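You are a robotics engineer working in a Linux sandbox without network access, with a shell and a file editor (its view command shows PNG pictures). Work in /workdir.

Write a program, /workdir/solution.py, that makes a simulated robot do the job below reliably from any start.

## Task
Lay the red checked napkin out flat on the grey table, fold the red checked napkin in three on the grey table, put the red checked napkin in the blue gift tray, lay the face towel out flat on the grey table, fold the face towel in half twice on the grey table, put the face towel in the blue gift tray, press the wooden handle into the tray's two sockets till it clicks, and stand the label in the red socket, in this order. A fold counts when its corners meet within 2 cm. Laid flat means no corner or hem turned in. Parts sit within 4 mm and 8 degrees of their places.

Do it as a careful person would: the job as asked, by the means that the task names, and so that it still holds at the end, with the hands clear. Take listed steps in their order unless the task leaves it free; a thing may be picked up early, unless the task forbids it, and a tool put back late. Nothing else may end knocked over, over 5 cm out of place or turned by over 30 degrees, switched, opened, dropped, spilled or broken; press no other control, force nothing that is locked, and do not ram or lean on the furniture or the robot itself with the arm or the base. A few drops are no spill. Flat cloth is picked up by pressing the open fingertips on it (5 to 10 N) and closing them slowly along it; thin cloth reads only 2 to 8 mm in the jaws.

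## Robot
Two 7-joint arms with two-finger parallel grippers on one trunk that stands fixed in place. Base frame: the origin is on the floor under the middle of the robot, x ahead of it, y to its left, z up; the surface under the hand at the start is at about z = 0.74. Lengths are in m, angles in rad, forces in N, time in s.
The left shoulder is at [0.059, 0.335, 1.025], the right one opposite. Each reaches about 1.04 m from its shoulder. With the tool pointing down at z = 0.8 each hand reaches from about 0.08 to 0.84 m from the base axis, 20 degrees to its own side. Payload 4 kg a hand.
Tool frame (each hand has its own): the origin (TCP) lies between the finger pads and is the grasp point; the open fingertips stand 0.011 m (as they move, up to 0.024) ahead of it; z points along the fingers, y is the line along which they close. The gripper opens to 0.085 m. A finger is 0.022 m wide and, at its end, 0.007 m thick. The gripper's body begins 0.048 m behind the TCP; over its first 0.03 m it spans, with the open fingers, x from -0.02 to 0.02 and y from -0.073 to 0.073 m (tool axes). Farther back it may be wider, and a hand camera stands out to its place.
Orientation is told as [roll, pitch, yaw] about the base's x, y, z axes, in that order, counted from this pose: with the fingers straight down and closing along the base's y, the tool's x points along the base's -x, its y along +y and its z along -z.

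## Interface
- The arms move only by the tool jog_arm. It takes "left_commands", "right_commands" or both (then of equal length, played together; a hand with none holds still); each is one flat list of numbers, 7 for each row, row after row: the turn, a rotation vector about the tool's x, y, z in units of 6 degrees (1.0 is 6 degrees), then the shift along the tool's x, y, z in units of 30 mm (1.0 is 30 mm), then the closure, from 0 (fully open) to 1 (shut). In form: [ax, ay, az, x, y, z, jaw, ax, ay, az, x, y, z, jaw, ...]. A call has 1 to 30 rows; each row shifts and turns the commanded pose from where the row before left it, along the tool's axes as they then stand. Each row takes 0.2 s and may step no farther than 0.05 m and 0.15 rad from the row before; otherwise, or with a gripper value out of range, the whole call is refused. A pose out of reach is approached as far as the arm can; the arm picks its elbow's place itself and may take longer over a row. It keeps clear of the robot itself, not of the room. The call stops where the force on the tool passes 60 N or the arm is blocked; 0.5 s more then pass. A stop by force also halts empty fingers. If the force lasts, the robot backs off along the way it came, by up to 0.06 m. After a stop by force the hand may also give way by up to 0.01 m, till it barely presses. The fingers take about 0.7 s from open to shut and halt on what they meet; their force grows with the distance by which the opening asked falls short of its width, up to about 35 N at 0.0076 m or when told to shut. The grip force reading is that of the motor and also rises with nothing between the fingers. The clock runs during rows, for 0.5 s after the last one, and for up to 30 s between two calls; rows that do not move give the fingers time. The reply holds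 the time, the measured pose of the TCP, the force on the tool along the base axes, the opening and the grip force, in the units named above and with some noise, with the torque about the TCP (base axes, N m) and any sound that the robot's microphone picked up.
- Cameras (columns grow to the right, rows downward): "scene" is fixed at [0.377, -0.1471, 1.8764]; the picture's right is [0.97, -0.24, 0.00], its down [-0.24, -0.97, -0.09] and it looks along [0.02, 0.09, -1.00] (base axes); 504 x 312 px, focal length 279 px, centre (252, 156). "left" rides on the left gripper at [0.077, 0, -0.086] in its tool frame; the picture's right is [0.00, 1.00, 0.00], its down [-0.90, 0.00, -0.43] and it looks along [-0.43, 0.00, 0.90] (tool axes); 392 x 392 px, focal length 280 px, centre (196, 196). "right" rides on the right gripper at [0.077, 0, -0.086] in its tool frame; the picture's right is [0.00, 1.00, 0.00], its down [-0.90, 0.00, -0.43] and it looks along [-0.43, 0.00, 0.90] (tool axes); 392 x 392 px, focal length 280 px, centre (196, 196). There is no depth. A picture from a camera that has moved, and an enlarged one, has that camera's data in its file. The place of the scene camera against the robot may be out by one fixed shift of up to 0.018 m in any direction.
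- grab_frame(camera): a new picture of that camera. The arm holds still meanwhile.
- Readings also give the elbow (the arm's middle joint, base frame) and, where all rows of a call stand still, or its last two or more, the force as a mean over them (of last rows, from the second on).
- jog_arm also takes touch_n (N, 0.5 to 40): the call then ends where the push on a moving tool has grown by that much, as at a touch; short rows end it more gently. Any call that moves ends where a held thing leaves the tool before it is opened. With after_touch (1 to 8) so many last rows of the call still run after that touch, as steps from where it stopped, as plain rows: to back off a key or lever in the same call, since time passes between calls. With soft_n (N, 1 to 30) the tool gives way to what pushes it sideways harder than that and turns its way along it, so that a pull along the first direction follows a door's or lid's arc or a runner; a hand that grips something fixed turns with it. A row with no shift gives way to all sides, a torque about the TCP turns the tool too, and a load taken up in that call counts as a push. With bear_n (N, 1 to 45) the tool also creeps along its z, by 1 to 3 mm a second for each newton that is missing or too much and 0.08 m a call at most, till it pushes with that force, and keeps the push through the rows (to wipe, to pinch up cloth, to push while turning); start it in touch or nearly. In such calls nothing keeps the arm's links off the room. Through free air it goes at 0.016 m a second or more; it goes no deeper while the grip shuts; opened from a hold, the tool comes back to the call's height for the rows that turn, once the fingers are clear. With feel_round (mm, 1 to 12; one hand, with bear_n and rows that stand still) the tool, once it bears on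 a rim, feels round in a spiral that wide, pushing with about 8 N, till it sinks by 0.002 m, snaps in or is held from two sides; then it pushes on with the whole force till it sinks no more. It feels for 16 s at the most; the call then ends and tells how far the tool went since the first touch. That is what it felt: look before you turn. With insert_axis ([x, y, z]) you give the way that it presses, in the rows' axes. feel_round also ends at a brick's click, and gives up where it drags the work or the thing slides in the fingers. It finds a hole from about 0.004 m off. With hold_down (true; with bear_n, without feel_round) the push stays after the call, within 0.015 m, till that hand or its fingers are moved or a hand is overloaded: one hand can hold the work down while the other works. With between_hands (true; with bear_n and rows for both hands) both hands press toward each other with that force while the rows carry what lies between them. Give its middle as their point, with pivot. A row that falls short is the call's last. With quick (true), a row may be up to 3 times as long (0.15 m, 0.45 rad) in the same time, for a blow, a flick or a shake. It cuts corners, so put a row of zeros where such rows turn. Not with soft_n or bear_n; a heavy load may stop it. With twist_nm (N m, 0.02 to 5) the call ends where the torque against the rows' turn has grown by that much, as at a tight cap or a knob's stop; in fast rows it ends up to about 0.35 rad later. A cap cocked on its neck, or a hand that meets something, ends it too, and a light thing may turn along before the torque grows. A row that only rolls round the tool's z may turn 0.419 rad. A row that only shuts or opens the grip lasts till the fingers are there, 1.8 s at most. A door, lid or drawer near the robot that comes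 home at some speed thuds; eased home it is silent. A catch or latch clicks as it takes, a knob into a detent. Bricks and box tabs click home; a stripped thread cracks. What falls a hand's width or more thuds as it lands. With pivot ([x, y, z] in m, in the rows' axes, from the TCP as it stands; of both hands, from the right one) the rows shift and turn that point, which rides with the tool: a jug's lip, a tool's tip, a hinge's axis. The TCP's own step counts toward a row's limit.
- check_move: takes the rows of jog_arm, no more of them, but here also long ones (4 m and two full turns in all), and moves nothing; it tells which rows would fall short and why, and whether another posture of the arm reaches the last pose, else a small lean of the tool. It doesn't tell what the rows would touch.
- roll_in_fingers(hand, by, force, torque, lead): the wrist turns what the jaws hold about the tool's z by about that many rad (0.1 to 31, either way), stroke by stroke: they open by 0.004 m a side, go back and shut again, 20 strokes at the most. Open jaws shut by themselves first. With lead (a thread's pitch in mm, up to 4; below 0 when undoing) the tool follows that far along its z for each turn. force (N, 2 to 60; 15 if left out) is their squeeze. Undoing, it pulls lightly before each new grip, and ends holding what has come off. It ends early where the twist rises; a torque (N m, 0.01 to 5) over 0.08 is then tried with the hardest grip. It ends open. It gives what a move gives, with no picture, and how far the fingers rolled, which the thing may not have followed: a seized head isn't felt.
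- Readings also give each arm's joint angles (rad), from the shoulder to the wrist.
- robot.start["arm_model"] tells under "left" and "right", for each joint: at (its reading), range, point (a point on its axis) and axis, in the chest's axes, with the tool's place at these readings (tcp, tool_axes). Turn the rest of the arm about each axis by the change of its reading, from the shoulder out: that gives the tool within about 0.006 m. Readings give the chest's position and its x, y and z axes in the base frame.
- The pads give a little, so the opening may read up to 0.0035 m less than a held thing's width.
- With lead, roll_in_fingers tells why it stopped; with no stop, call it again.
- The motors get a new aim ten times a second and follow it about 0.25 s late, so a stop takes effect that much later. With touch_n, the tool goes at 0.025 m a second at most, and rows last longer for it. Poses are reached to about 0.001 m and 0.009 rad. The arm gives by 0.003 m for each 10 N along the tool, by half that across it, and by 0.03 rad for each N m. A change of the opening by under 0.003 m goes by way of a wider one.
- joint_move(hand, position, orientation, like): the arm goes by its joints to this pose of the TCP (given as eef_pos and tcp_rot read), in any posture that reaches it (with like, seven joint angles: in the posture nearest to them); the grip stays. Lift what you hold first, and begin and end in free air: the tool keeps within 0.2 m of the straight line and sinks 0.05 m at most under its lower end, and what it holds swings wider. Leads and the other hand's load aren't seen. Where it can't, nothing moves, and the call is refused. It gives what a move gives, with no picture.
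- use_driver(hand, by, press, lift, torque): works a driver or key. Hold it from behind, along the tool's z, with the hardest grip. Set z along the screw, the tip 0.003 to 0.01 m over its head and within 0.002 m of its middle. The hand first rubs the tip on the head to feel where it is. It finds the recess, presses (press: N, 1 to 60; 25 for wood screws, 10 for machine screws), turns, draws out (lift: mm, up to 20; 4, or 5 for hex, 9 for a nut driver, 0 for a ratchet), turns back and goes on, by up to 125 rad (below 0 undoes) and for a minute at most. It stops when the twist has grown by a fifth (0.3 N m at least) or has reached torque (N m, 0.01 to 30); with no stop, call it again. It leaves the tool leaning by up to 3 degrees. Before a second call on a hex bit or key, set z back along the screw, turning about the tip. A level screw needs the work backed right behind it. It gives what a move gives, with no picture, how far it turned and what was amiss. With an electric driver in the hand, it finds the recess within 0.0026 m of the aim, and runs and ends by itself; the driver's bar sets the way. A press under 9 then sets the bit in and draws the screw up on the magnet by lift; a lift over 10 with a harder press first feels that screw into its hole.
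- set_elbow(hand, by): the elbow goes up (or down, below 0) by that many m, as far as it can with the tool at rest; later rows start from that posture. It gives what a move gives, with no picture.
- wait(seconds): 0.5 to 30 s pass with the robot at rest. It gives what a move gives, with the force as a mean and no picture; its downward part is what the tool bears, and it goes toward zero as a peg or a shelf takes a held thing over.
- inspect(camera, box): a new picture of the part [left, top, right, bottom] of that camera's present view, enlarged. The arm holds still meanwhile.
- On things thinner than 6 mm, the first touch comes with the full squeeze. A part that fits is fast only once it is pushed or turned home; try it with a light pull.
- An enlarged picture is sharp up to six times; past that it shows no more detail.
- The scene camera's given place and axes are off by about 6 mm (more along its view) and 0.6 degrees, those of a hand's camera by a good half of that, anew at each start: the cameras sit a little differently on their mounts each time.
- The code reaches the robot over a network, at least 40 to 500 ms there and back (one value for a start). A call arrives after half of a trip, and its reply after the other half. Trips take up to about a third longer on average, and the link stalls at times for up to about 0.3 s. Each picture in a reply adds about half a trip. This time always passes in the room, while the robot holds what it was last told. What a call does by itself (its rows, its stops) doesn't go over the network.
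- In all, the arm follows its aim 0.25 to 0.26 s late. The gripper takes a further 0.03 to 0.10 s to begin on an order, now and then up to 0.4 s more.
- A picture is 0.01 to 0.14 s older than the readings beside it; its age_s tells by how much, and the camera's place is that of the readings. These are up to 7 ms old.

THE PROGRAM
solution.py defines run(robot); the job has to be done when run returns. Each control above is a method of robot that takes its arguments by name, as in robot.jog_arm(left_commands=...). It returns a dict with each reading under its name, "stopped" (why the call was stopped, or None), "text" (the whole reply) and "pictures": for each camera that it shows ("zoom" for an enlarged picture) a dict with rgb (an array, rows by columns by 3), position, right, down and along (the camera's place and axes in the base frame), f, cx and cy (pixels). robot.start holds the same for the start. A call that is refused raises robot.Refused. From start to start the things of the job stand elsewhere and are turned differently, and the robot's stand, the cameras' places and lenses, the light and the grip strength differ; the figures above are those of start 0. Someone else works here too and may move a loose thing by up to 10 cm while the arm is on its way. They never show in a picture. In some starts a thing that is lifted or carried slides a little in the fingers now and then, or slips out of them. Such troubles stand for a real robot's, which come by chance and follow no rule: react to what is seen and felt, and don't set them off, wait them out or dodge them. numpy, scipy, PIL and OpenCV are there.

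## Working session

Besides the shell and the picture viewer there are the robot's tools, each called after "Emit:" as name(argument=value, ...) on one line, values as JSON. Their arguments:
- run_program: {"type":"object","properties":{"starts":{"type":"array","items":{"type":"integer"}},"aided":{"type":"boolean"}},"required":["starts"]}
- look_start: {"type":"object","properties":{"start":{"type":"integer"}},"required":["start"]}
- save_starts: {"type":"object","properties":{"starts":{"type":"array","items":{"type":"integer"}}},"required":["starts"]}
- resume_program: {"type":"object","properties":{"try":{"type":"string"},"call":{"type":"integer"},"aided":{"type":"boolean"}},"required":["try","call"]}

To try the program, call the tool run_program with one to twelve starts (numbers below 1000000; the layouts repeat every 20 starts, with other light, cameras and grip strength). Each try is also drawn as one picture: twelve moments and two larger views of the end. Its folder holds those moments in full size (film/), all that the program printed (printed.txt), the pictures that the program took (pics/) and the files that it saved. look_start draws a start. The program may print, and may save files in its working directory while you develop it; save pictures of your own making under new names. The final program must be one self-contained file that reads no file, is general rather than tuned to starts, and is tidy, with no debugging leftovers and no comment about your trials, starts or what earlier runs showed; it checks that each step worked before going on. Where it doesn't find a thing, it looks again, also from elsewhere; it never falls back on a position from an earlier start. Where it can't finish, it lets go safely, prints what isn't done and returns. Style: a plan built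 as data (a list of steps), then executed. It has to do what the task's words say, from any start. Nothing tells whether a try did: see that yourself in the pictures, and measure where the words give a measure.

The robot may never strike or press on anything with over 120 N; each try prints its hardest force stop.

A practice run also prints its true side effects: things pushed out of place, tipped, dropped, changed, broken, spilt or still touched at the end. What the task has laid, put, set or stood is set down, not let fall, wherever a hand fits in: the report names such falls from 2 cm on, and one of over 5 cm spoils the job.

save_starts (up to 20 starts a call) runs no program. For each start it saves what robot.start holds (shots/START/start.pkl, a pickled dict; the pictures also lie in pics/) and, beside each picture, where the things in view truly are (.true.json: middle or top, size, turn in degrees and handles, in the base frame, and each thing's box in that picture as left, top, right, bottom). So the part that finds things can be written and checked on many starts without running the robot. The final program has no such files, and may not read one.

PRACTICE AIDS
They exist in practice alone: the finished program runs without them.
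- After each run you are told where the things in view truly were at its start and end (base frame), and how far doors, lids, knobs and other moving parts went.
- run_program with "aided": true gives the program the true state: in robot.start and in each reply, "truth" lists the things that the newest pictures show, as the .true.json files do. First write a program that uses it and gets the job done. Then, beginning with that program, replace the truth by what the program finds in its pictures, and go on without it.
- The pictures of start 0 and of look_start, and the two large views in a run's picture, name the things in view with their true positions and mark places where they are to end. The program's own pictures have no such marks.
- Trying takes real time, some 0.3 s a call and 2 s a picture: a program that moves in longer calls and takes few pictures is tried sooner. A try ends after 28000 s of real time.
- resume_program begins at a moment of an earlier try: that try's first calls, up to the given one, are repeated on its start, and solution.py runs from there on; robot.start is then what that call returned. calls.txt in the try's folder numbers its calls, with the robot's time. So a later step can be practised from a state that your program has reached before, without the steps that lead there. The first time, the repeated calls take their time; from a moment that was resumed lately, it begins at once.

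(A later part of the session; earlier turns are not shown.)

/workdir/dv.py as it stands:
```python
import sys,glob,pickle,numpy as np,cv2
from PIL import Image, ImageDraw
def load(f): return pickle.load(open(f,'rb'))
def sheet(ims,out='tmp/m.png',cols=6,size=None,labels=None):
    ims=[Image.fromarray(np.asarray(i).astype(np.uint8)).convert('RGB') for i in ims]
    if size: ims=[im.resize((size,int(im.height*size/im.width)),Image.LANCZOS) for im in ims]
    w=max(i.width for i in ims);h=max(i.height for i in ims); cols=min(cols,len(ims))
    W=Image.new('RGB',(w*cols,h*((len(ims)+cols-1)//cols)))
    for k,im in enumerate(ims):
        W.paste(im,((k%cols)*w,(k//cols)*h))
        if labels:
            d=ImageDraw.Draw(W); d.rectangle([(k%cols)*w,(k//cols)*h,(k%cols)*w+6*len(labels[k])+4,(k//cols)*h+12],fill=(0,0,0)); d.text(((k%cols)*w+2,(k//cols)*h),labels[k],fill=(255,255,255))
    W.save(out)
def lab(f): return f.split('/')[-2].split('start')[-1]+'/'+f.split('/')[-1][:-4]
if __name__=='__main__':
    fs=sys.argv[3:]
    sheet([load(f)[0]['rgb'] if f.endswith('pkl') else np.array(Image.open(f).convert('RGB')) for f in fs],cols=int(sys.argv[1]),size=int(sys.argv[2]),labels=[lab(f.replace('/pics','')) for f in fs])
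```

```bash
cd /workdir; cat src/52_spread.py; sed -n 115,165p src/47_things.py
```

```text
Lay = namedtuple("Lay", "trail tip trust turned")     # where a laid cloth trails, the tip it was held by, if that is a corner
Choice = namedtuple("Choice", "worth bites whole_hem trust")
SHORTEST_HEM = 0.112                          # that both hands can pinch side by side


class Spreading(ClothWork):
    """Turns a heap into a flat square, by taking it up at the best corners and hems that show and drawing it out."""

    awkward = False                           # whether it has been found to lie where it cannot be pinched

    def settle(self, hands):
        self.arms.hold({h: 0 for h in hands}, 4)

    def lay_by_tip(self, hand, yaw, trust):
        """Lets the cloth hang from this hand and draws it along the table."""
        arms, x, y = self.arms, 0.45, self.lane - 0.16
        here = arms.aim[hand]
        length = self.cloth.side * 1.41 - 0.045
        start = fingertips_at((x, y), TABLE_Z + length + 0.02, yaw)
        arms.move({hand: [shifted(here, dz=np.clip(start[2] - here[2], 0, 0.2)),
                          np.r_[here[:2] * 0.7 + start[:2] * 0.3, start[2] + 0.03, here[3] * 0.7 + yaw * 0.3, 0, 0],
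                          shifted(start, dz=0.03)]}, speed=0.2)
        state(arms, 'hang', [hand])
        if arms.holding(hand):
            self.settle([hand])
            arms.move({hand: [start] + [fingertips_at((x, y + length * np.sin(t)), TABLE_Z + 0.012 + (length + 0.008) * (1 - t / QUARTER), yaw)
                                        for t in np.linspace(0, QUARTER, 6)[1:]]}, speed=0.14)
        self.at = np.array([x, self.lane + 0.02])
        trust *= arms.holding(hand)
        self.let_go([hand])
        return Lay(-LEFT, np.array([x, y + length + 0.02]), trust, False)

    def carry(self, stations, **options):
        poses = [side_by_side(np.array(s[0]), *s[1:]) for s in stations]
        return self.arms.move({h: [p[h] for p in poses] for h in HANDS}, **options)

    def spacing(self):
        return np.linalg.norm(tips_of(self.arms.measured("left")) - tips_of(self.arms.measured("right")))

    def lay_by_hem(self, grip, whole_hem, turn_over):
        """Lifts the cloth by two points of its rim, pulls it taut and draws it out over the table."""
        arms, side = self.arms, self.cloth.side
        left, right = (tips_of(arms.aim[h])[:2] for h in HANDS)
        middle, spacing = (left + right) / 2, np.linalg.norm(left - right)
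        turn = nearest_turn(bearing(left - right) - QUARTER, 0)
        twists = np.array([arms.aim[h][3] - turn - SIDE[h] * QUARTER for h in HANDS])
        way = np.sign(heading(turn + twists[0]) @ grip.bites["left"].inward) * (1 if turn_over else -1)
        centre, top = np.array([0.49, self.lane]), TABLE_Z + side + 0.06
        self.carry([(middle + (centre - middle) * t * t, TABLE_Z + 0.1 + (top - TABLE_Z - 0.1) * min(1, 1.5 * t),
                     turn * (1 - t), spacing, twists * (1 - t)) for t in np.linspace(0, 1, 7)], speed=0.18)
        if not whole_hem and len(arms.holders()) == 2:
            self.carry([(centre, top, 0, s) for s in np.linspace(spacing, side * 1.45, 5)[1:]], speed=0.025, touch_n=3)
            log('stretched', spacing, self.spacing())
            spacing = self.spacing() - 0.008
            self.carry([(centre, top, 0, spacing)])
        state(arms, 'hang')
        y = self.lane + max(0.0, spacing - side) / 2
        length = side if spacing < side * 1.05 else side * 0.8
        start, end = (0.34, 0.385 + length) if way > 0 else (0.68, (0.62 if whole_hem else 0.645) - min(length, 0.263))
        if len(arms.holders()) == 2:
            self.carry([((start, y), top, 0, spacing)], speed=0.15)
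            self.settle(HANDS)
        if len(arms.holders()) == 2:
            path = [(start + (end - start) * np.sin(t), 0.02 + (length - 0.02) * (1 - t / QUARTER)) for t in np.linspace(0, QUARTER, 6)]
            self.carry([((x, y), TABLE_Z + z, 0, spacing) for x, z in path + [(end, self.cloth.thickness + 0.005)]], speed=0.13)
            state(arms, 'down')
        held = arms.holders()
        if len(held) == 1 and arms.aim[held[0]][2] > TABLE_Z + 0.06:
            arms.move({other(held[0]): self.worker.parked(other(held[0]))}, {other(held[0]): FULL_OPENING})
            return self.lay_by_tip(held[0], 0.0, 0.6)
        self.at = np.array([0.5, y])
        if len(held) == 2 and not turn_over:
            self.press_open(grip, HANDS)
        self.let_go(HANDS)
        return Lay(-way * AHEAD, None, 0.0, turn_over)

    def hem_trust(self, outline, corner, k, length):
        """From 0 to 1: how likely this stretch of the rim is a hem and not a crease."""
        inward = left_of(corner.ways[k]) * (1, -1)[k]
        return outline.along_checks(corner.at, corner.ways[k], max(length, 0.02), inward) if self.cloth.checked else 0.85

    def corner_trust(self, outline, lay):
        """From 0 to 1 for each tip of the outline: how likely it is a corner of the cloth."""
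        trust = {}
        for c in outline.corners:
            hems = [self.hem_trust(outline, c, k, min(c.lengths[k], 0.045)) for k in (0, 1)]
            trust[c] = max(c.squareness * np.sqrt(hems[0] * hems[1]), 0.1)
            if lay and lay.tip is not None:
                if (outline.ring @ lay.trail).max() - c.at @ lay.trail < 0.01:
                    trust[c] = max(trust[c], 0.35)
                if np.linalg.norm(c.at - lay.tip) < 0.04:
                    trust[c] = max(trust[c], 0.7 * lay.trust)
        return trust

    def hem_choices(self, outline, trust):
        """Ways to take the cloth up by a corner and a second point of its hem."""
        side = self.cloth.side
        for c, k in itertools.product(outline.corners, (0, 1)):
            run, length = c.runs[k], c.lengths[k]
            if not 0.04 < length < side + 0.02:
                continue
            way = unit(run[-1] - c.at) if length > SHORTEST_HEM else c.ways[k]
            inward = left_of(way) * (1, -1)[k]
            partner = max([trust[d] for d in outline.corners if np.linalg.norm(d.at - run[-1]) < 0.02], default=0)
            share = min(length / side, 1)
            worth = np.sqrt(trust[c] * self.hem_trust(outline, c, k, length)) * (0.1 + 0.6 * share + 0.6 * partner * share ** 8)
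            second = c.at + way * (max(length, SHORTEST_HEM) - 0.016)
            for depth in (0.0, 0.01, 0.02, 0.03):
                if outline.covers(second + np.outer(depth + np.array([0.006, 0.02, 0.04]), inward)):
                    bites = [Bite(c.at + way * 0.016, inward), Bite(second + inward * depth, inward)]
                    yield Choice(worth * (1 - 8 * depth), bites, share > 0.96, trust[c])
                    break

    def choices(self, outline, lay):
        """The ways to take the cloth up: by one tip, by a hem, or by two corners."""
        side, trust = self.cloth.side, self.corner_trust(outline, lay)
        tips = {c: Bite(c.at + c.inward * 0.012, c.inward) for c in outline.corners}
        spread = np.clip((outline.area / side ** 2 - 0.3) / 0.3, 0, 1)
        found = [Choice(1e-4, [Bite(outline.middle - way * 0.024, way)], False, 0.0) for way in (AHEAD, LEFT)]
        for c, tip in tips.items():
            worth = 0.07 + 0.07 * trust[c] + 0.04 * (outline.middle - c.at) @ c.inward / side
            again = lay and lay.tip is not None and np.linalg.norm(c.at - lay.tip) < 0.04
            found.append(Choice(worth * (1 - 0.7 * spread) * (0.6 if again else 1), [tip], False, trust[c]))
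        if outline.area < 0.24 * side ** 2 or self.base != TABLE_Z or outline.middle[1] > self.lane + 0.2:
            return found
        found += self.hem_choices(outline, trust)
        for c, d in itertools.combinations(outline.corners, 2):
            span = np.linalg.norm(c.at - d.at) / side
            if 0.35 < span < 1.03:
                found.append(Choice((0.45 + 0.4 * span) * trust[c] * trust[d], [tips[c], tips[d]], False, trust[c]))
        return found

    def best_grip(self, outline, lay, whim):
        """The most promising choice that the hands can reach. Some chance keeps it from repeating a vain one."""
        def rated(choice):
            places = np.array([b.at for b in choice.bites])
            worth = choice.worth * (1 - 0.2 * unit(places[0] - places[-1])[0] ** 2) * np.exp(whim * self.worker.chance.normal())
            if lay and lay.tip is None and (places @ lay.trail).max() < (outline.ring @ lay.trail).min() + 0.04:
                worth *= 0.1 if lay.turned else 0.6
            elif lay and lay.turned and (places @ lay.trail).min() < (outline.ring @ lay.trail).min() + 0.04:
                worth *= 0.4
            return choice._replace(worth=worth)

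        best = None
        for choice in sorted(map(rated, self.choices(outline, lay)), key=lambda c: -c.worth):
            if best and choice.worth < best[1].worth:
                break
            bites = choice.bites
            grip = self.lifting_grip(bites, self.cloth.pinch) if len(bites) == 2 else self.one_hand_grip(bites[0], self.cloth.pinch)
            if grip is not None:
                worth = choice.worth * (1 - 0.8 * max(abs(p[4]) for p in grip.poses.values()) * (len(bites) == 1))
                if not best or worth > best[1].worth:
                    best = grip, choice._replace(worth=worth)
        if not best:
            raise StepFailed("no hand can reach the " + self.cloth.name)
        choice = best[1]; bites = choice.bites
        log('choice', choice.worth, [np.round(b.at, 3).tolist() for b in bites], choice.whole_hem, choice.trust, whim)
        draw(outline, [b.at + b.inward * d for b in bites for d in (0, 0.02)], 'o')
        return best

    def take_up_and_lay(self, outline, lay, whim, turn_over):
        """One round of unfolding."""
        grip, choice = self.best_grip(outline, lay, whim)
        if not self.take(grip):
            self.let_go(grip.poses)
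            return None
        self.base, self.parts = TABLE_Z, (1, 1)
        if len(grip.poses) == 2:
            if turn_over: log('#flip')
            return self.lay_by_hem(grip, choice.whole_hem, turn_over)
        (hand, p), = grip.poses.items()
        yaw = 0.0 if self.inner_side(grip, hand) < 0 else np.pi
        if lay and lay.tip is not None and np.linalg.norm(lay.tip - p[:2]) < 0.07:
            yaw = self.worker.chance.uniform(0.6, 2.6)
        return self.lay_by_tip(hand, SIDE[hand] * max(yaw, 0.3 * (hand == "right")), choice.trust)

    def slide(self, edge, tucks):
        """Draws the cloth over the table by fingertips pressed on one hem, which pulls out pleats and sets it square."""
        arms, outward = self.arms, -np.sign(edge.inward[0])
        goal = np.array([0.672 if outward > 0 else 0.337, self.lane])
        insets = [0.02 + max([1.41 * np.linalg.norm(b - a) for a, b in tucks if np.linalg.norm(a - end) < 0.01], default=0) for end in edge.ends]
        grip = self.steady_grip(edge.bites(insets), PRESS, goal - edge.middle)
        draw(self._o, [b.at for b in edge.bites(insets)], 'o'); log('#slide')
        if grip is None or not self.come_over(grip):
            return
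        self.press_on(grip.poses, PRESS)
        ends = {h: goal + SIDE[h] * LEFT * (np.linalg.norm(b.at - edge.middle) + 0.002) for h, b in grip.bites.items()}
        arms.move({h: shifted(arms.aim[h], *(spot_of(Bite(ends[h], -outward * AHEAD), PRESS) - spot_of(b, PRESS)))
                   for h, b in grip.bites.items()}, speed=0.05, bear_n=PRESS.force)
        state(arms, 'slid')
        arms.move({h: shifted(arms.aim[h], dz=0.12) for h in HANDS})
        self.at = self.at + goal - edge.middle

    def turn_out(self, place, rim):
        """One finger holds the cloth down while the other one catches a turned-in flap, lifts it over and presses it out."""
        hinge, inward = np.clip(np.linalg.norm(rim - place) + 0.003, 0.014, 0.036), unit(rim - place)
        travel = 2 * hinge + 0.007
        pinch = Pinch(np.clip(0.083 - travel, 0.004, 0.024), travel + 0.005, 4, 0)
        grip = self.one_hand_grip(Bite(place, inward), pinch)
        draw(self._o, [place, rim], 'o'); log('#rub%.0f' % (np.linalg.norm(rim - place) * 1000), grip is not None)
        if grip is None or not self.come_over(grip):
            return
        self.press_on(grip.poses, pinch)
        (hand, p), = grip.poses.items()
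        gone = np.linspace(0, travel, int(travel / 0.0036) + 1)[1:]
        rise = np.interp(gone, [0.011, 0.5 * hinge + 0.009, hinge + 0.006, 1.5 * hinge + 0.005, travel], [0, 0.4, 0.6, 0.45, -0.04]) * min(hinge, 0.022)
        rolls = -self.inner_side(grip, hand) * np.arcsin(rise / (pinch.gap + gone + 0.007))
        held, offset = place + inward * (pinch.margin + pinch.gap), self.arms.aim[hand] - p
        track = [fingertips_at(held - inward * gap / 2 * np.cos(roll), self.top(), p[3], p[4], roll, gap) + offset
                 for gap, roll in zip(pinch.gap + gone, rolls)]
        self.arms.play({hand: track + track[-1:] * 4}, {hand: np.r_[pinch.gap + gone, [pinch.gap + travel] * 4]}, bear_n=pinch.force)
        state(self.arms, 'rubbed', [hand])
        self.arms.move({hand: shifted(self.arms.aim[hand], dz=0.12)})

    def is_flat(self, outline, slack):
        side = self.cloth.side
        return outline.area > (0.97 - 5 * slack) * side ** 2 and all(
            abs(e.length - side) < 0.01 + slack and e.fault < FLAT_WITHIN + slack for e in outline.edges())

    def is_in_lane(self, outline):
        far = outline.edge(AHEAD)
        return abs(far.inward[1]) < 0.2 and abs(outline.middle[1] - self.lane) < 0.035 and outline.middle[0] > 0.458 and far.middle[0] < 0.686

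    def spread(self):
        """Goes on until the cloth is seen to lie flat and square in the lane."""
        lay, slid, tried, best, vain = None, False, [], 0.0, 0
        for count in range(80):
            outline = self._o = self.outline or self.look()
            flat, share = self.is_flat(outline, np.interp(count, [20, 60], [0, 0.003])), outline.area / self.cloth.side ** 2
            if flat and self.is_in_lane(outline) and (count or not self.awkward):
                draw(outline, [], 'o')
                self.base, self.parts, self.awkward = TABLE_Z, (1, 1), False
                return
            if self.arms.reading['time'] > V['limit']: break
            self.outline = None
            trail = lay.trail if lay and lay.tip is None else AHEAD * np.sign(0.51 - outline.middle[0]) if flat else None
            tucks, turned = outline.tucks() if share > 0.78 else [], bool(lay and lay.turned)
            fresh = [(a, b) for a, b in tucks if len(tried) < 5 and not any(
                np.linalg.norm(a - c) < 0.025 and abs(np.linalg.norm(b - a) - np.linalg.norm(d - c)) < 0.004 for c, d in tried)]
            if not slid and not turned and trail is not None and share > 0.8 and abs(outline.edge(trail).inward[1]) < 0.5:
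                self.slide(outline.edge(trail), tucks)
                slid = True
            elif fresh and (turned or share > 0.87):
                for tuck in fresh:
                    self.turn_out(*tuck)
                tried += fresh
            else:
                best, vain = max(best, share), 0 if share > best + 0.02 else vain + 1
                small = any(np.linalg.norm(a - b) < 0.028 for a, b in tucks)
                turn_over = bool(tried and tucks) and not turned and (small or vain > 0) and share > 0.92
                lay = self.take_up_and_lay(outline, lay, min(0.05 + 0.04 * vain, 0.25), turn_over)
                slid, tried = False, []
        raise StepFailed("the %s does not come to lie flat" % self.cloth.name)
        compare(self, 'gift tray', tray)
        return tray

    def find_holder(self):
        """The holder; its length points from the label's place toward the handle's."""
        for holder, m in self.find("holder", holder_mask, HOLDER_SIZE, self.holder):
            if self.holder:
                holder.angle = nearest_turn(holder.angle, self.holder.angle, np.pi)
                break
            band = holder.local(m.place(np.argwhere(opened(m.seen & is_dark_wood(m.red, m.yellow), 0.002))))
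            legs = [(np.linalg.norm(band - [end * (HANDLE_SEAT + HANDLE_SPAN / 2), 0], axis=1) < 0.012).sum() for end in (1, -1)]
            if np.ptp(legs) > 40:
                holder.angle = nearest_turn(holder.angle + np.pi * np.argmax(legs), 0)
                break
        self.holder = self.worker.blocks["holder"] = holder
        self.worker.blocks["handle"] = Block(holder.middle, holder.angle, holder.length, 0.02, HANDLE_TOP if self.loaded else holder.top)
        compare(self, 'trimmings holder', holder)
        return holder

    def find_caddy(self):
        """Notes the caddy, if there is one, as something to keep clear of."""
        for outline in self.worker.sightings(caddy_mask, CADDY_TOP, LOOKOUTS[4]):
            caddy = block_of(outline, CADDY_TOP)
            self.worker.blocks["caddy"] = Block(caddy.middle, caddy.angle, caddy.length + 0.025, caddy.width + 0.02, CADDY_TOP)
            compare(self, 'woven caddy', self.worker.blocks["caddy"])
            return

    def find_mats(self):
        """The green and the blue mat; None for one that is hidden."""
        self.worker.go({"left": self.worker.over("left", LOOKOUTS[1], 1.14)}, self.worker.spare_fingers())
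        m = Map(self.worker.picture("left"), MAT_SIZE[2], (TABLE_X[0] - 0.02, 0.8), (self.worker.lane, TABLE_Y[1]))
        mats = [mat_in(m, colour) for colour in mat_colours(m)]
        for mat in mats: compare(self, 'woven table mat', mat)
        return mats

    def survey(self):
        self.worker.lane = self.find_tray().middle[1] + LANE_OFFSET
        self.find_caddy()
        self.mat_homes = self.find_mats()

    def slide_holder(self, holder, middle, angle):
        """Slides the holder over the table: by the legs of the handle while that stands in it, else by its body."""
        def drawn_back(p, by):
            return shifted(p, *(axes_of(p)[:, 2] * -by))

        def carried(p, share):
            frame = Block(holder.middle + (middle - holder.middle) * share, holder.angle + (angle - holder.angle) * share, *HOLDER_SIZE)
            return pose(frame.at(*holder.local(p[:2])), p[2], p[3] + frame.angle - holder.angle, p[4])

        arms, yaw = self.arms, nearest_turn(holder.angle, -QUARTER, np.pi)
        if self.loaded:
```

```bash
cd /workdir; cat src/60_fitting.py src/40_room.py; cat t28.py t29.py
```

```text
# ------------------------------------------------------ the handle and the label

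Part = namedtuple("Part", "name seat grip_z tips radius colour socket_colour depth forces")
Held = namedtuple("Held", "point axes")       # the middle between a part's tips and its axes, in the tool frame

HANDLE = Part("wooden handle", HANDLE_SEAT, 0.886, (-HANDLE_SPAN / 2, HANDLE_SPAN / 2), 0.006, is_dark_wood, is_wood, 0.03, (20, 30, 40))
LABEL = Part("label", LABEL_SEAT, 0.826, (0.0,), 0.0025, is_stick, is_red, 0.022, (4,))
FEELS = [np.zeros(2)] + [r * heading(QUARTER + k * np.pi + turn) for r in (0.0017, 0.0033) for turn in (0, 1.05, -1.05) for k in (0, 1)]
FOOT_Z = 0.745                                # of a part that stands in the holder
DOWN = np.array([0.0, 0.0, -1.0])


def shaft_in(view, tip, colour):
    """For the shaft that ends near this point: the normal of the plane through it and the camera, and the ray to its end."""
    tones = tones_of(view.rgb)
    red, yellow, _ = np.moveaxis(tones - grey_of(tones[view.free > 0]), -1, 0)
    mask = cv2.morphologyEx((colour(red, yellow) & (view.free > 0)).astype(np.uint8), cv2.MORPH_OPEN, np.ones((5, 5))) > 0
    end, above = view.project([tip, tip - 0.02 * DOWN])
    scale, down = np.linalg.norm(end - above) / 0.02, unit(end - above)
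    near = np.linalg.norm(np.moveaxis(np.indices(mask.shape)[::-1], 0, -1) - above, axis=-1) < 0.025 * scale
    pixels = np.argwhere(largest(mask, near))[:, ::-1]
    for _ in range(2):
        along, across = pixels @ down, pixels @ left_of(down)
        last = along.max(initial=0)
        shaft = (along < last - 0.009 * scale) & (along > last - 0.032 * scale)
        if shaft.sum() < 200 or np.std(across[shaft]) > 0.009 * scale:
            return None
        slope, offset = np.polyfit(along[shaft], across[shaft], 1)
        end, down = last * down + (offset + slope * last) * left_of(down), unit(down + slope * left_of(down))
    return unit(np.cross(view.ray(end), view.ray(end - 50 * down))), unit(view.ray(end))


class Fitting:
    """Takes one part out of the holder and sets it into the tray's sockets."""

    hand = "right"

    def __init__(self, things, part):
        self.things, self.worker, self.arms, self.part = things, things.worker, things.arms, part

    def move(self, path, **options):
        reply = self.arms.move({self.hand: path}, **options)
        if self.arms.opening(self.hand) < 0.002:
            raise StepFailed("the %s slipped out of the fingers" % self.part.name)
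        return reply

    def socket_near(self, place, yaw):
        """The middle of the socket's hole, seen from right above it."""
        worker, target = self.worker, np.r_[place, SOCKET_TOP]
        past_part = np.r_[0.045 * heading(yaw + QUARTER), 0.07] * self.arms.holding(self.hand)
        for height in (0.22, 0.26, 0.3):
            worker.go({self.hand: camera_at(target + past_part + [0, 0, height], target, yaw)}, worker.spare_fingers())
            m = Map(worker.close_up(self.hand, target, 0.025), SOCKET_TOP, *np.column_stack([target[:2] - 0.026, target[:2] + 0.026]))
            face = largest(opened(self.part.socket_colour(m.red, m.yellow) & m.seen, 0.001))
            if face.sum() > 100:
                hole = largest(opened(hull_of(face) & (m.light < np.percentile(m.light[face], 70) - 0.55), 0.001))
                log('socket', face.sum(), hole.sum(), m.place(np.argwhere(hole).mean(0)), m.place(np.argwhere(hull_of(face)).mean(0)), place)
                if 15 < hole.sum() < 170:
                    return m.place(np.argwhere(hole).mean(0))
                target[:2] = m.place(np.argwhere(face).mean(0))
        raise StepFailed("the socket for the %s is not to be seen" % self.part.name)

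    def sockets(self):
        """The places of the part's sockets, and the yaw in which it goes into them."""
        tray = self.things.find_tray()
        yaw = nearest_turn(tray.angle + QUARTER, -QUARTER, np.pi)
        if len(self.part.tips) == 1:
            return [self.socket_near(tray.at(RED_SOCKET), yaw)], yaw
        a, b = (self.socket_near(tray.at(0, across), 0.0) for across in self.part.tips)
        return [a, b], nearest_turn(bearing(a - b), yaw, np.pi)

    def take(self):
        """Grips the part in the holder with the tool upright and draws it straight up."""
        arms, hand = self.arms, self.hand
        for _ in range(3):
            holder = self.things.find_holder()
            p = pose(holder.at(self.part.seat), self.part.grip_z, nearest_turn(holder.angle, -QUARTER, np.pi))
            if self.worker.go({hand: [np.r_[p[:2], 1.02, p[3:]], shifted(p, dz=0.04)]}, {hand: 0.04}):
                arms.move({hand: p}, speed=0.025, touch_n=4)
                arms.hold({hand: np.r_[0.03, 0.02, 0.014, 0, 0, 0]}, 6); state(arms, 'gripped', [hand])
                if arms.arrived(hand, p) and 0.002 < arms.opening(hand) < 0.009:
                    self.things.loaded = False
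                    self.move(shifted(p, dz=0.035), speed=0.04); state(arms, 'lifted', [hand])
                    return self.move(shifted(p, dz=0.07))
            arms.hold({hand: 0.04})
            arms.move({hand: shifted(arms.aim[hand], dz=0.12)})
        raise StepFailed("the %s is not to be had from the holder" % self.part.name)

    def gauge(self):
        """Holds the part low over the bare table, where the other hand's camera measures how it sits in the fingers.

        If its tips do not show, it is taken to sit as it was gripped."""
        arms, hand, part, lane = self.arms, self.hand, self.part, self.worker.lane
        p = pose((0.44, lane + 0.03), part.grip_z + 0.025, -QUARTER)
        self.move([np.r_[p[:2], arms.aim[hand][2], p[3:]], p], speed=0.12)
        tool = arms.measured(hand)
        tips = tool[:3] + np.array([(x, 0, part.grip_z - FOOT_Z) for x in part.tips]) @ axes_of(tool).T
        sights = [[] for _ in tips]
        for x in (0.28, 0.6, 0.22, 0.54):
            eye = np.array([x, lane + 0.27, 1.0])
            arms.move({other(hand): camera_at(eye, tips.mean(0), 0.0)})
            for tip, found in zip(tips, sights):
                view = self.worker.close_up(other(hand), tip - 0.012 * DOWN, 0.035)
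                shaft = shaft_in(view, tip, part.colour)
                if shaft:
                    found.append((view.eye, *shaft))
            if all(len(found) > 1 and np.ptp([eye[0] for eye, _, _ in found]) > 0.2 for found in sights):
                break
        else:
            log('#ungauged')
            return Held(np.array([0, 0, part.grip_z - FOOT_Z]), np.eye(3))
        ends, ways = [], []
        for found in sights:
            eyes, normals, rays = np.moveaxis(found, 1, 0)
            planes = np.vstack([normals, 0.05 * np.cross(normals, rays)])
            through = np.vstack([eyes, eyes + [part.radius * unit(ray * [1, 1, 0]) for ray in rays]])
            ends.append((np.linalg.lstsq(planes, (planes * through).sum(1), rcond=None)[0] - tool[:3]) @ axes_of(tool))
            ways.append(np.linalg.svd(normals)[2][-1] @ axes_of(tool))
        point = np.mean(ends, axis=0)
        log('gauge', np.array(ends) * 1000, np.array(ways))
        if len(ends) == 2:
            along = unit(ends[1] - ends[0])
            down = unit(point - along * (point @ along))
        else:
            down = ways[0] * np.sign(ways[0][2])
            along = unit(np.cross([0, 1, 0], down))
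        return Held(point, np.column_stack([along, np.cross(down, along), down]))

    def depth(self, held):
        """How far the tips are below the sockets' tops."""
        tool = self.arms.measured(self.hand)
        return SOCKET_TOP - (tool[:3] + axes_of(tool) @ held.point)[2]

    def rise(self, held):
        self.move(shifted(self.arms.aim[self.hand], dz=self.depth(held) + 0.045), speed=0.06)

    def feel_in(self, held, middle, yaw):
        """Feels for the sockets with light touches round their place; tells whether the tips went in."""
        arms, hand = self.arms, self.hand
        axes = axes_of(pose(middle, 0, yaw)) @ held.axes.T
        p = pose_of(axes, np.r_[middle, SOCKET_TOP + 0.009] - axes @ held.point, yaw)
        self.rise(held)
        high = arms.aim[hand][2]
        self.move([np.r_[p[0], arms.aim[hand][1], high, p[3:]], np.r_[p[:2], high, p[3:]], p], speed=0.12)
        for offset in FEELS:
            for _ in range(2):
                self.move(arms.aim[hand] + np.clip(shifted(p, *offset) - arms.measured(hand), -0.015, 0.015))
            log('miss', (arms.measured(hand)[:3] + axes_of(arms.measured(hand)) @ held.point - [*middle, SOCKET_TOP]) * 1000, nearest_turn(arms.measured(hand)[3] - p[3], 0))
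            self.move(shifted(arms.aim[hand], dz=-0.016 - self.part.depth), speed=0.015, touch_n=3)
            log('depth', self.depth(held), arms.force(hand))
            if self.depth(held) > 0.006:
                return bool(arms.reading["stopped"])
        return False

    def press_home(self, held, clicks):
        """Presses the part in, harder and with a new grip for as long as no click is heard; tells whether it is home."""
        arms, hand = self.arms, self.hand
        for count, force in enumerate(self.part.forces):
            if count:
                arms.hold({hand: 0.016})
                arms.hold({hand: 0}, 3)
            arms.hold({hand: 0}, 8, bear_n=force)
            log('pressed', force, self.depth(held), arms.force(hand))
            if arms.clicks > clicks:
                return True
        return self.depth(held) > self.part.depth - 0.005

    def is_seen_in(self, socket):
        """Whether the part's straight shaft is seen to stand in this socket."""
        worker, target = self.worker, np.r_[socket, SOCKET_TOP]
        outward = unit(socket - self.things.tray.middle)
        for turn in (0.6, -0.6, 1.2, -1.2):
            eye = target + np.r_[0.12 * heading(bearing(outward) + turn), 0.26]
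            if eye[0] > 0.25 and worker.go({self.hand: camera_at(eye, target, -QUARTER)}, worker.spare_fingers()):
                view = worker.close_up(self.hand, target - 0.012 * DOWN, 0.035)
                shaft = shaft_in(view, target, self.part.colour)
                log('seen in', turn, shaft and (np.linalg.norm(np.cross(shaft[1], target - view.eye)), shaft[0][2]))
                if shaft and np.linalg.norm(np.cross(shaft[1], target - view.eye)) < 0.009 and abs(shaft[0][2]) < 0.14:
                    return True
        return False

    def fit(self):
        arms, hand = self.arms, self.hand
        for _ in range(6):
            sockets, yaw = self.sockets()
            if not arms.holding(hand):
                self.take()
            held, clicks = self.gauge(), arms.clicks
            if self.feel_in(held, np.mean(sockets, axis=0), yaw):
                home = self.press_home(held, clicks)
                arms.hold({hand: 0.035})
                arms.move({hand: shifted(arms.aim[hand], dz=0.13)})
                if home and (self.part is HANDLE or self.is_seen_in(*sockets)):
                    return
                break
            self.rise(held)
        raise StepFailed("the %s does not go home" % self.part.name)


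# ------------------------------------------------------- things on the table

class Block:
    """An upright box on the table; its length runs along `angle`."""

    def __init__(self, middle, angle, length, width, top):
        self.middle, self.angle = np.array(middle[:2], float), angle
        self.length, self.width, self.top = length, width, top

    def local(self, xy):
        return (np.asarray(xy) - self.middle) @ np.array([heading(self.angle), heading(self.angle + QUARTER)]).T

    def at(self, along, across=0.0):
        return self.middle + along * heading(self.angle) + across * heading(self.angle + QUARTER)

    def distance(self, points):
        beyond = np.c_[np.abs(self.local(points[:, :2])) - [self.length / 2, self.width / 2], points[:, 2] - self.top]
        return np.linalg.norm(np.maximum(beyond, 0), axis=1)


def hand_spheres(p, opening):
    """Balls (middle, radius) that together cover the gripper, its camera and the wrist."""
    balls = [(0, 0, z, 0.046) for z in (-0.11, -0.15, -0.19, -0.23, -0.27)] + [(0.085, 0, -0.1, 0.03), (0.05, 0, -0.11, 0.025)]
    for side in (1, -1):
        balls += [(0, side * (opening / 2 + 0.002), 0.008, 0.012), (0, side * (opening / 2 + 0.008), -0.015, 0.015),
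                  (0, side * (opening / 2 + 0.014), -0.04, 0.02), (0, side * 0.045, -0.068, 0.028)]
    balls = np.array(balls)
    return p[:3] + balls[:, :3] @ axes_of(p).T, balls[:, 3]


def clearance(p, opening, blocks):
    middles, radii = hand_spheres(p, opening)
    return min([(block.distance(middles) - radii).min() for block in blocks], default=1.0)


def hands_apart(p, q, opening):
    (middles_p, radii), (middles_q, _) = hand_spheres(p, opening), hand_spheres(q, opening)
    radii[:5] += 0.009
    return (np.linalg.norm(middles_p[:, None] - middles_q, axis=-1) - radii[:, None] - radii).min()
import pickle,numpy as np,sys,re
from sol import *
from dv import sheet
run=sys.argv[1]; what=sys.argv[2]; ims=[];labs=[]
import glob
for d in sorted(glob.glob(f'runs/{run}_start*')):
    k=d.split('start')[1]
    if sys.argv[3:] and k not in sys.argv[3:]: continue
    L=open(d+'/log.txt').read().split('\n'); step=''
    for i,l in enumerate(L):
        if '#step' in l: step=l
        if '#top' in l and (('half again' in step or 'towel in the tray' in step) if what=='T' else ('three' in step or 'napkin in the tray' in step)) and ('(2, 2)' in L[i-1] or what!='T'):
            n=int(l.split()[-1]); tray='tray' in step
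            z=(0.752+0.008*tray) if what=='T' else 0.745+0.003*tray
            v,r=load_view(f'{d}/v{n:03d}.pkl')
            c=v.on_level(np.array(v.rgb.shape[:2])/2,z)
            if what=='T':
                m=Map(v,z,(c[0]-0.09,c[0]+0.09),(c[1]-0.09,c[1]+0.09)); im=np.clip(m.rgb,0,255).astype(np.uint8)[::-1,::-1][:180,:180]
            else:
                a,b=(0.15,0.07) if tray else (0.07,0.15)
                m=Map(v,z,(c[0]-a,c[0]+a),(c[1]-b,c[1]+b)); im=np.clip(m.rgb,0,255).astype(np.uint8)[::-1,::-1]
                if tray: im=np.rot90(im,1)
                im=im[:140,:300]
            g=cv2.resize(np.ascontiguousarray(im),None,fx=2,fy=2,interpolation=cv2.INTER_CUBIC)
            for j in range(0,600,40): cv2.line(g,(j,0),(j,6),(255,0,0)); cv2.line(g,(0,j),(6,j),(255,0,0))
            ims.append(g); labs.append(f'{k}/{n} '+('tray' if tray else 'table'))
            if what=='T':
                for e in L[i+1:i+3]:
                    if '#stack' in e:
                        ims.append(cv2.resize(load_view(f'{d}/v{int(e.split()[-1]):03d}.pkl')[0].rgb.astype(np.uint8),(360,360))); labs.append('')
sheet(ims,cols=4 if what=='T' else 3,labels=labs)
# accepted flat views (what=N/T) or first folds (H)
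import pickle,numpy as np,sys,re,glob
from sol import *
from dv import sheet
run=sys.argv[1]; what=sys.argv[2]; ims=[];labs=[]
for d in sorted(glob.glob(f'runs/{run}_start*')):
    k=d.split('start')[1]
    if sys.argv[3:] and k not in sys.argv[3:]: continue
    L=open(d+'/log.txt').read().split('\n'); vs=[(pickle.load(open(f,'rb'))[1]['time'],f) for f in sorted(glob.glob(d+'/v*.pkl'))]
    seen=set()
    for i,l in enumerate(L):
        if '#step' in l and l.endswith({'N':'in three','T':'in half','H':'half again'}[what]):
            t=float(l.split()[2]); f=[f for tt,f in vs if tt<=t+0.6 and pickle.load(open(f,'rb'))][-1]
            if f in seen: continue
            seen.add(f)
            v,r=load_view(f); z=0.742 if what=='N' else 0.746
            m=Map(v,z); o=Outline(m,(napkin_mask if what=='N' else towel_mask)(m)); c=o.middle
            a=0.09 if what=='H' else 0.16
            m=Map(v,z,(c[0]-a,c[0]+a),(c[1]-0.16,c[1]+0.16)); im=np.clip(m.rgb,0,255).astype(np.uint8)[::-1,::-1]
            s=1.8 if what=='H' else 1.35
            g=cv2.resize(np.ascontiguousarray(im),None,fx=s,fy=s,interpolation=cv2.INTER_CUBIC)
            for j in range(0,600,int(20*s)): cv2.line(g,(j,0),(j,6),(255,0,0)); cv2.line(g,(0,j),(6,j),(255,0,0))
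            ims.append(g); labs.append(f'{k}/{f[-7:-4]} A{o.area*1e4:.0f} '+' '.join('%.0f'%(e.length*1e3) for e in o.edges())+' f%.0f'%(max(e.fault for e in o.edges())*1e3))
sheet(ims,cols=3 if what=='H' else 4,labels=labs)
```

```bash
cd /workdir; python3 t28.py 030 T 142 143 146 148; cp tmp/m.png tmp/m1.png; python3 t28.py 030 T 149 154 156 159;  cp tmp/m.png tmp/m2.png; python3 -c "
from PIL import Image
for f in ('tmp/m1.png','tmp/m2.png'): print(Image.open(f).size)"
```

```text
(1440, 2880)
(1440, 2160)
```

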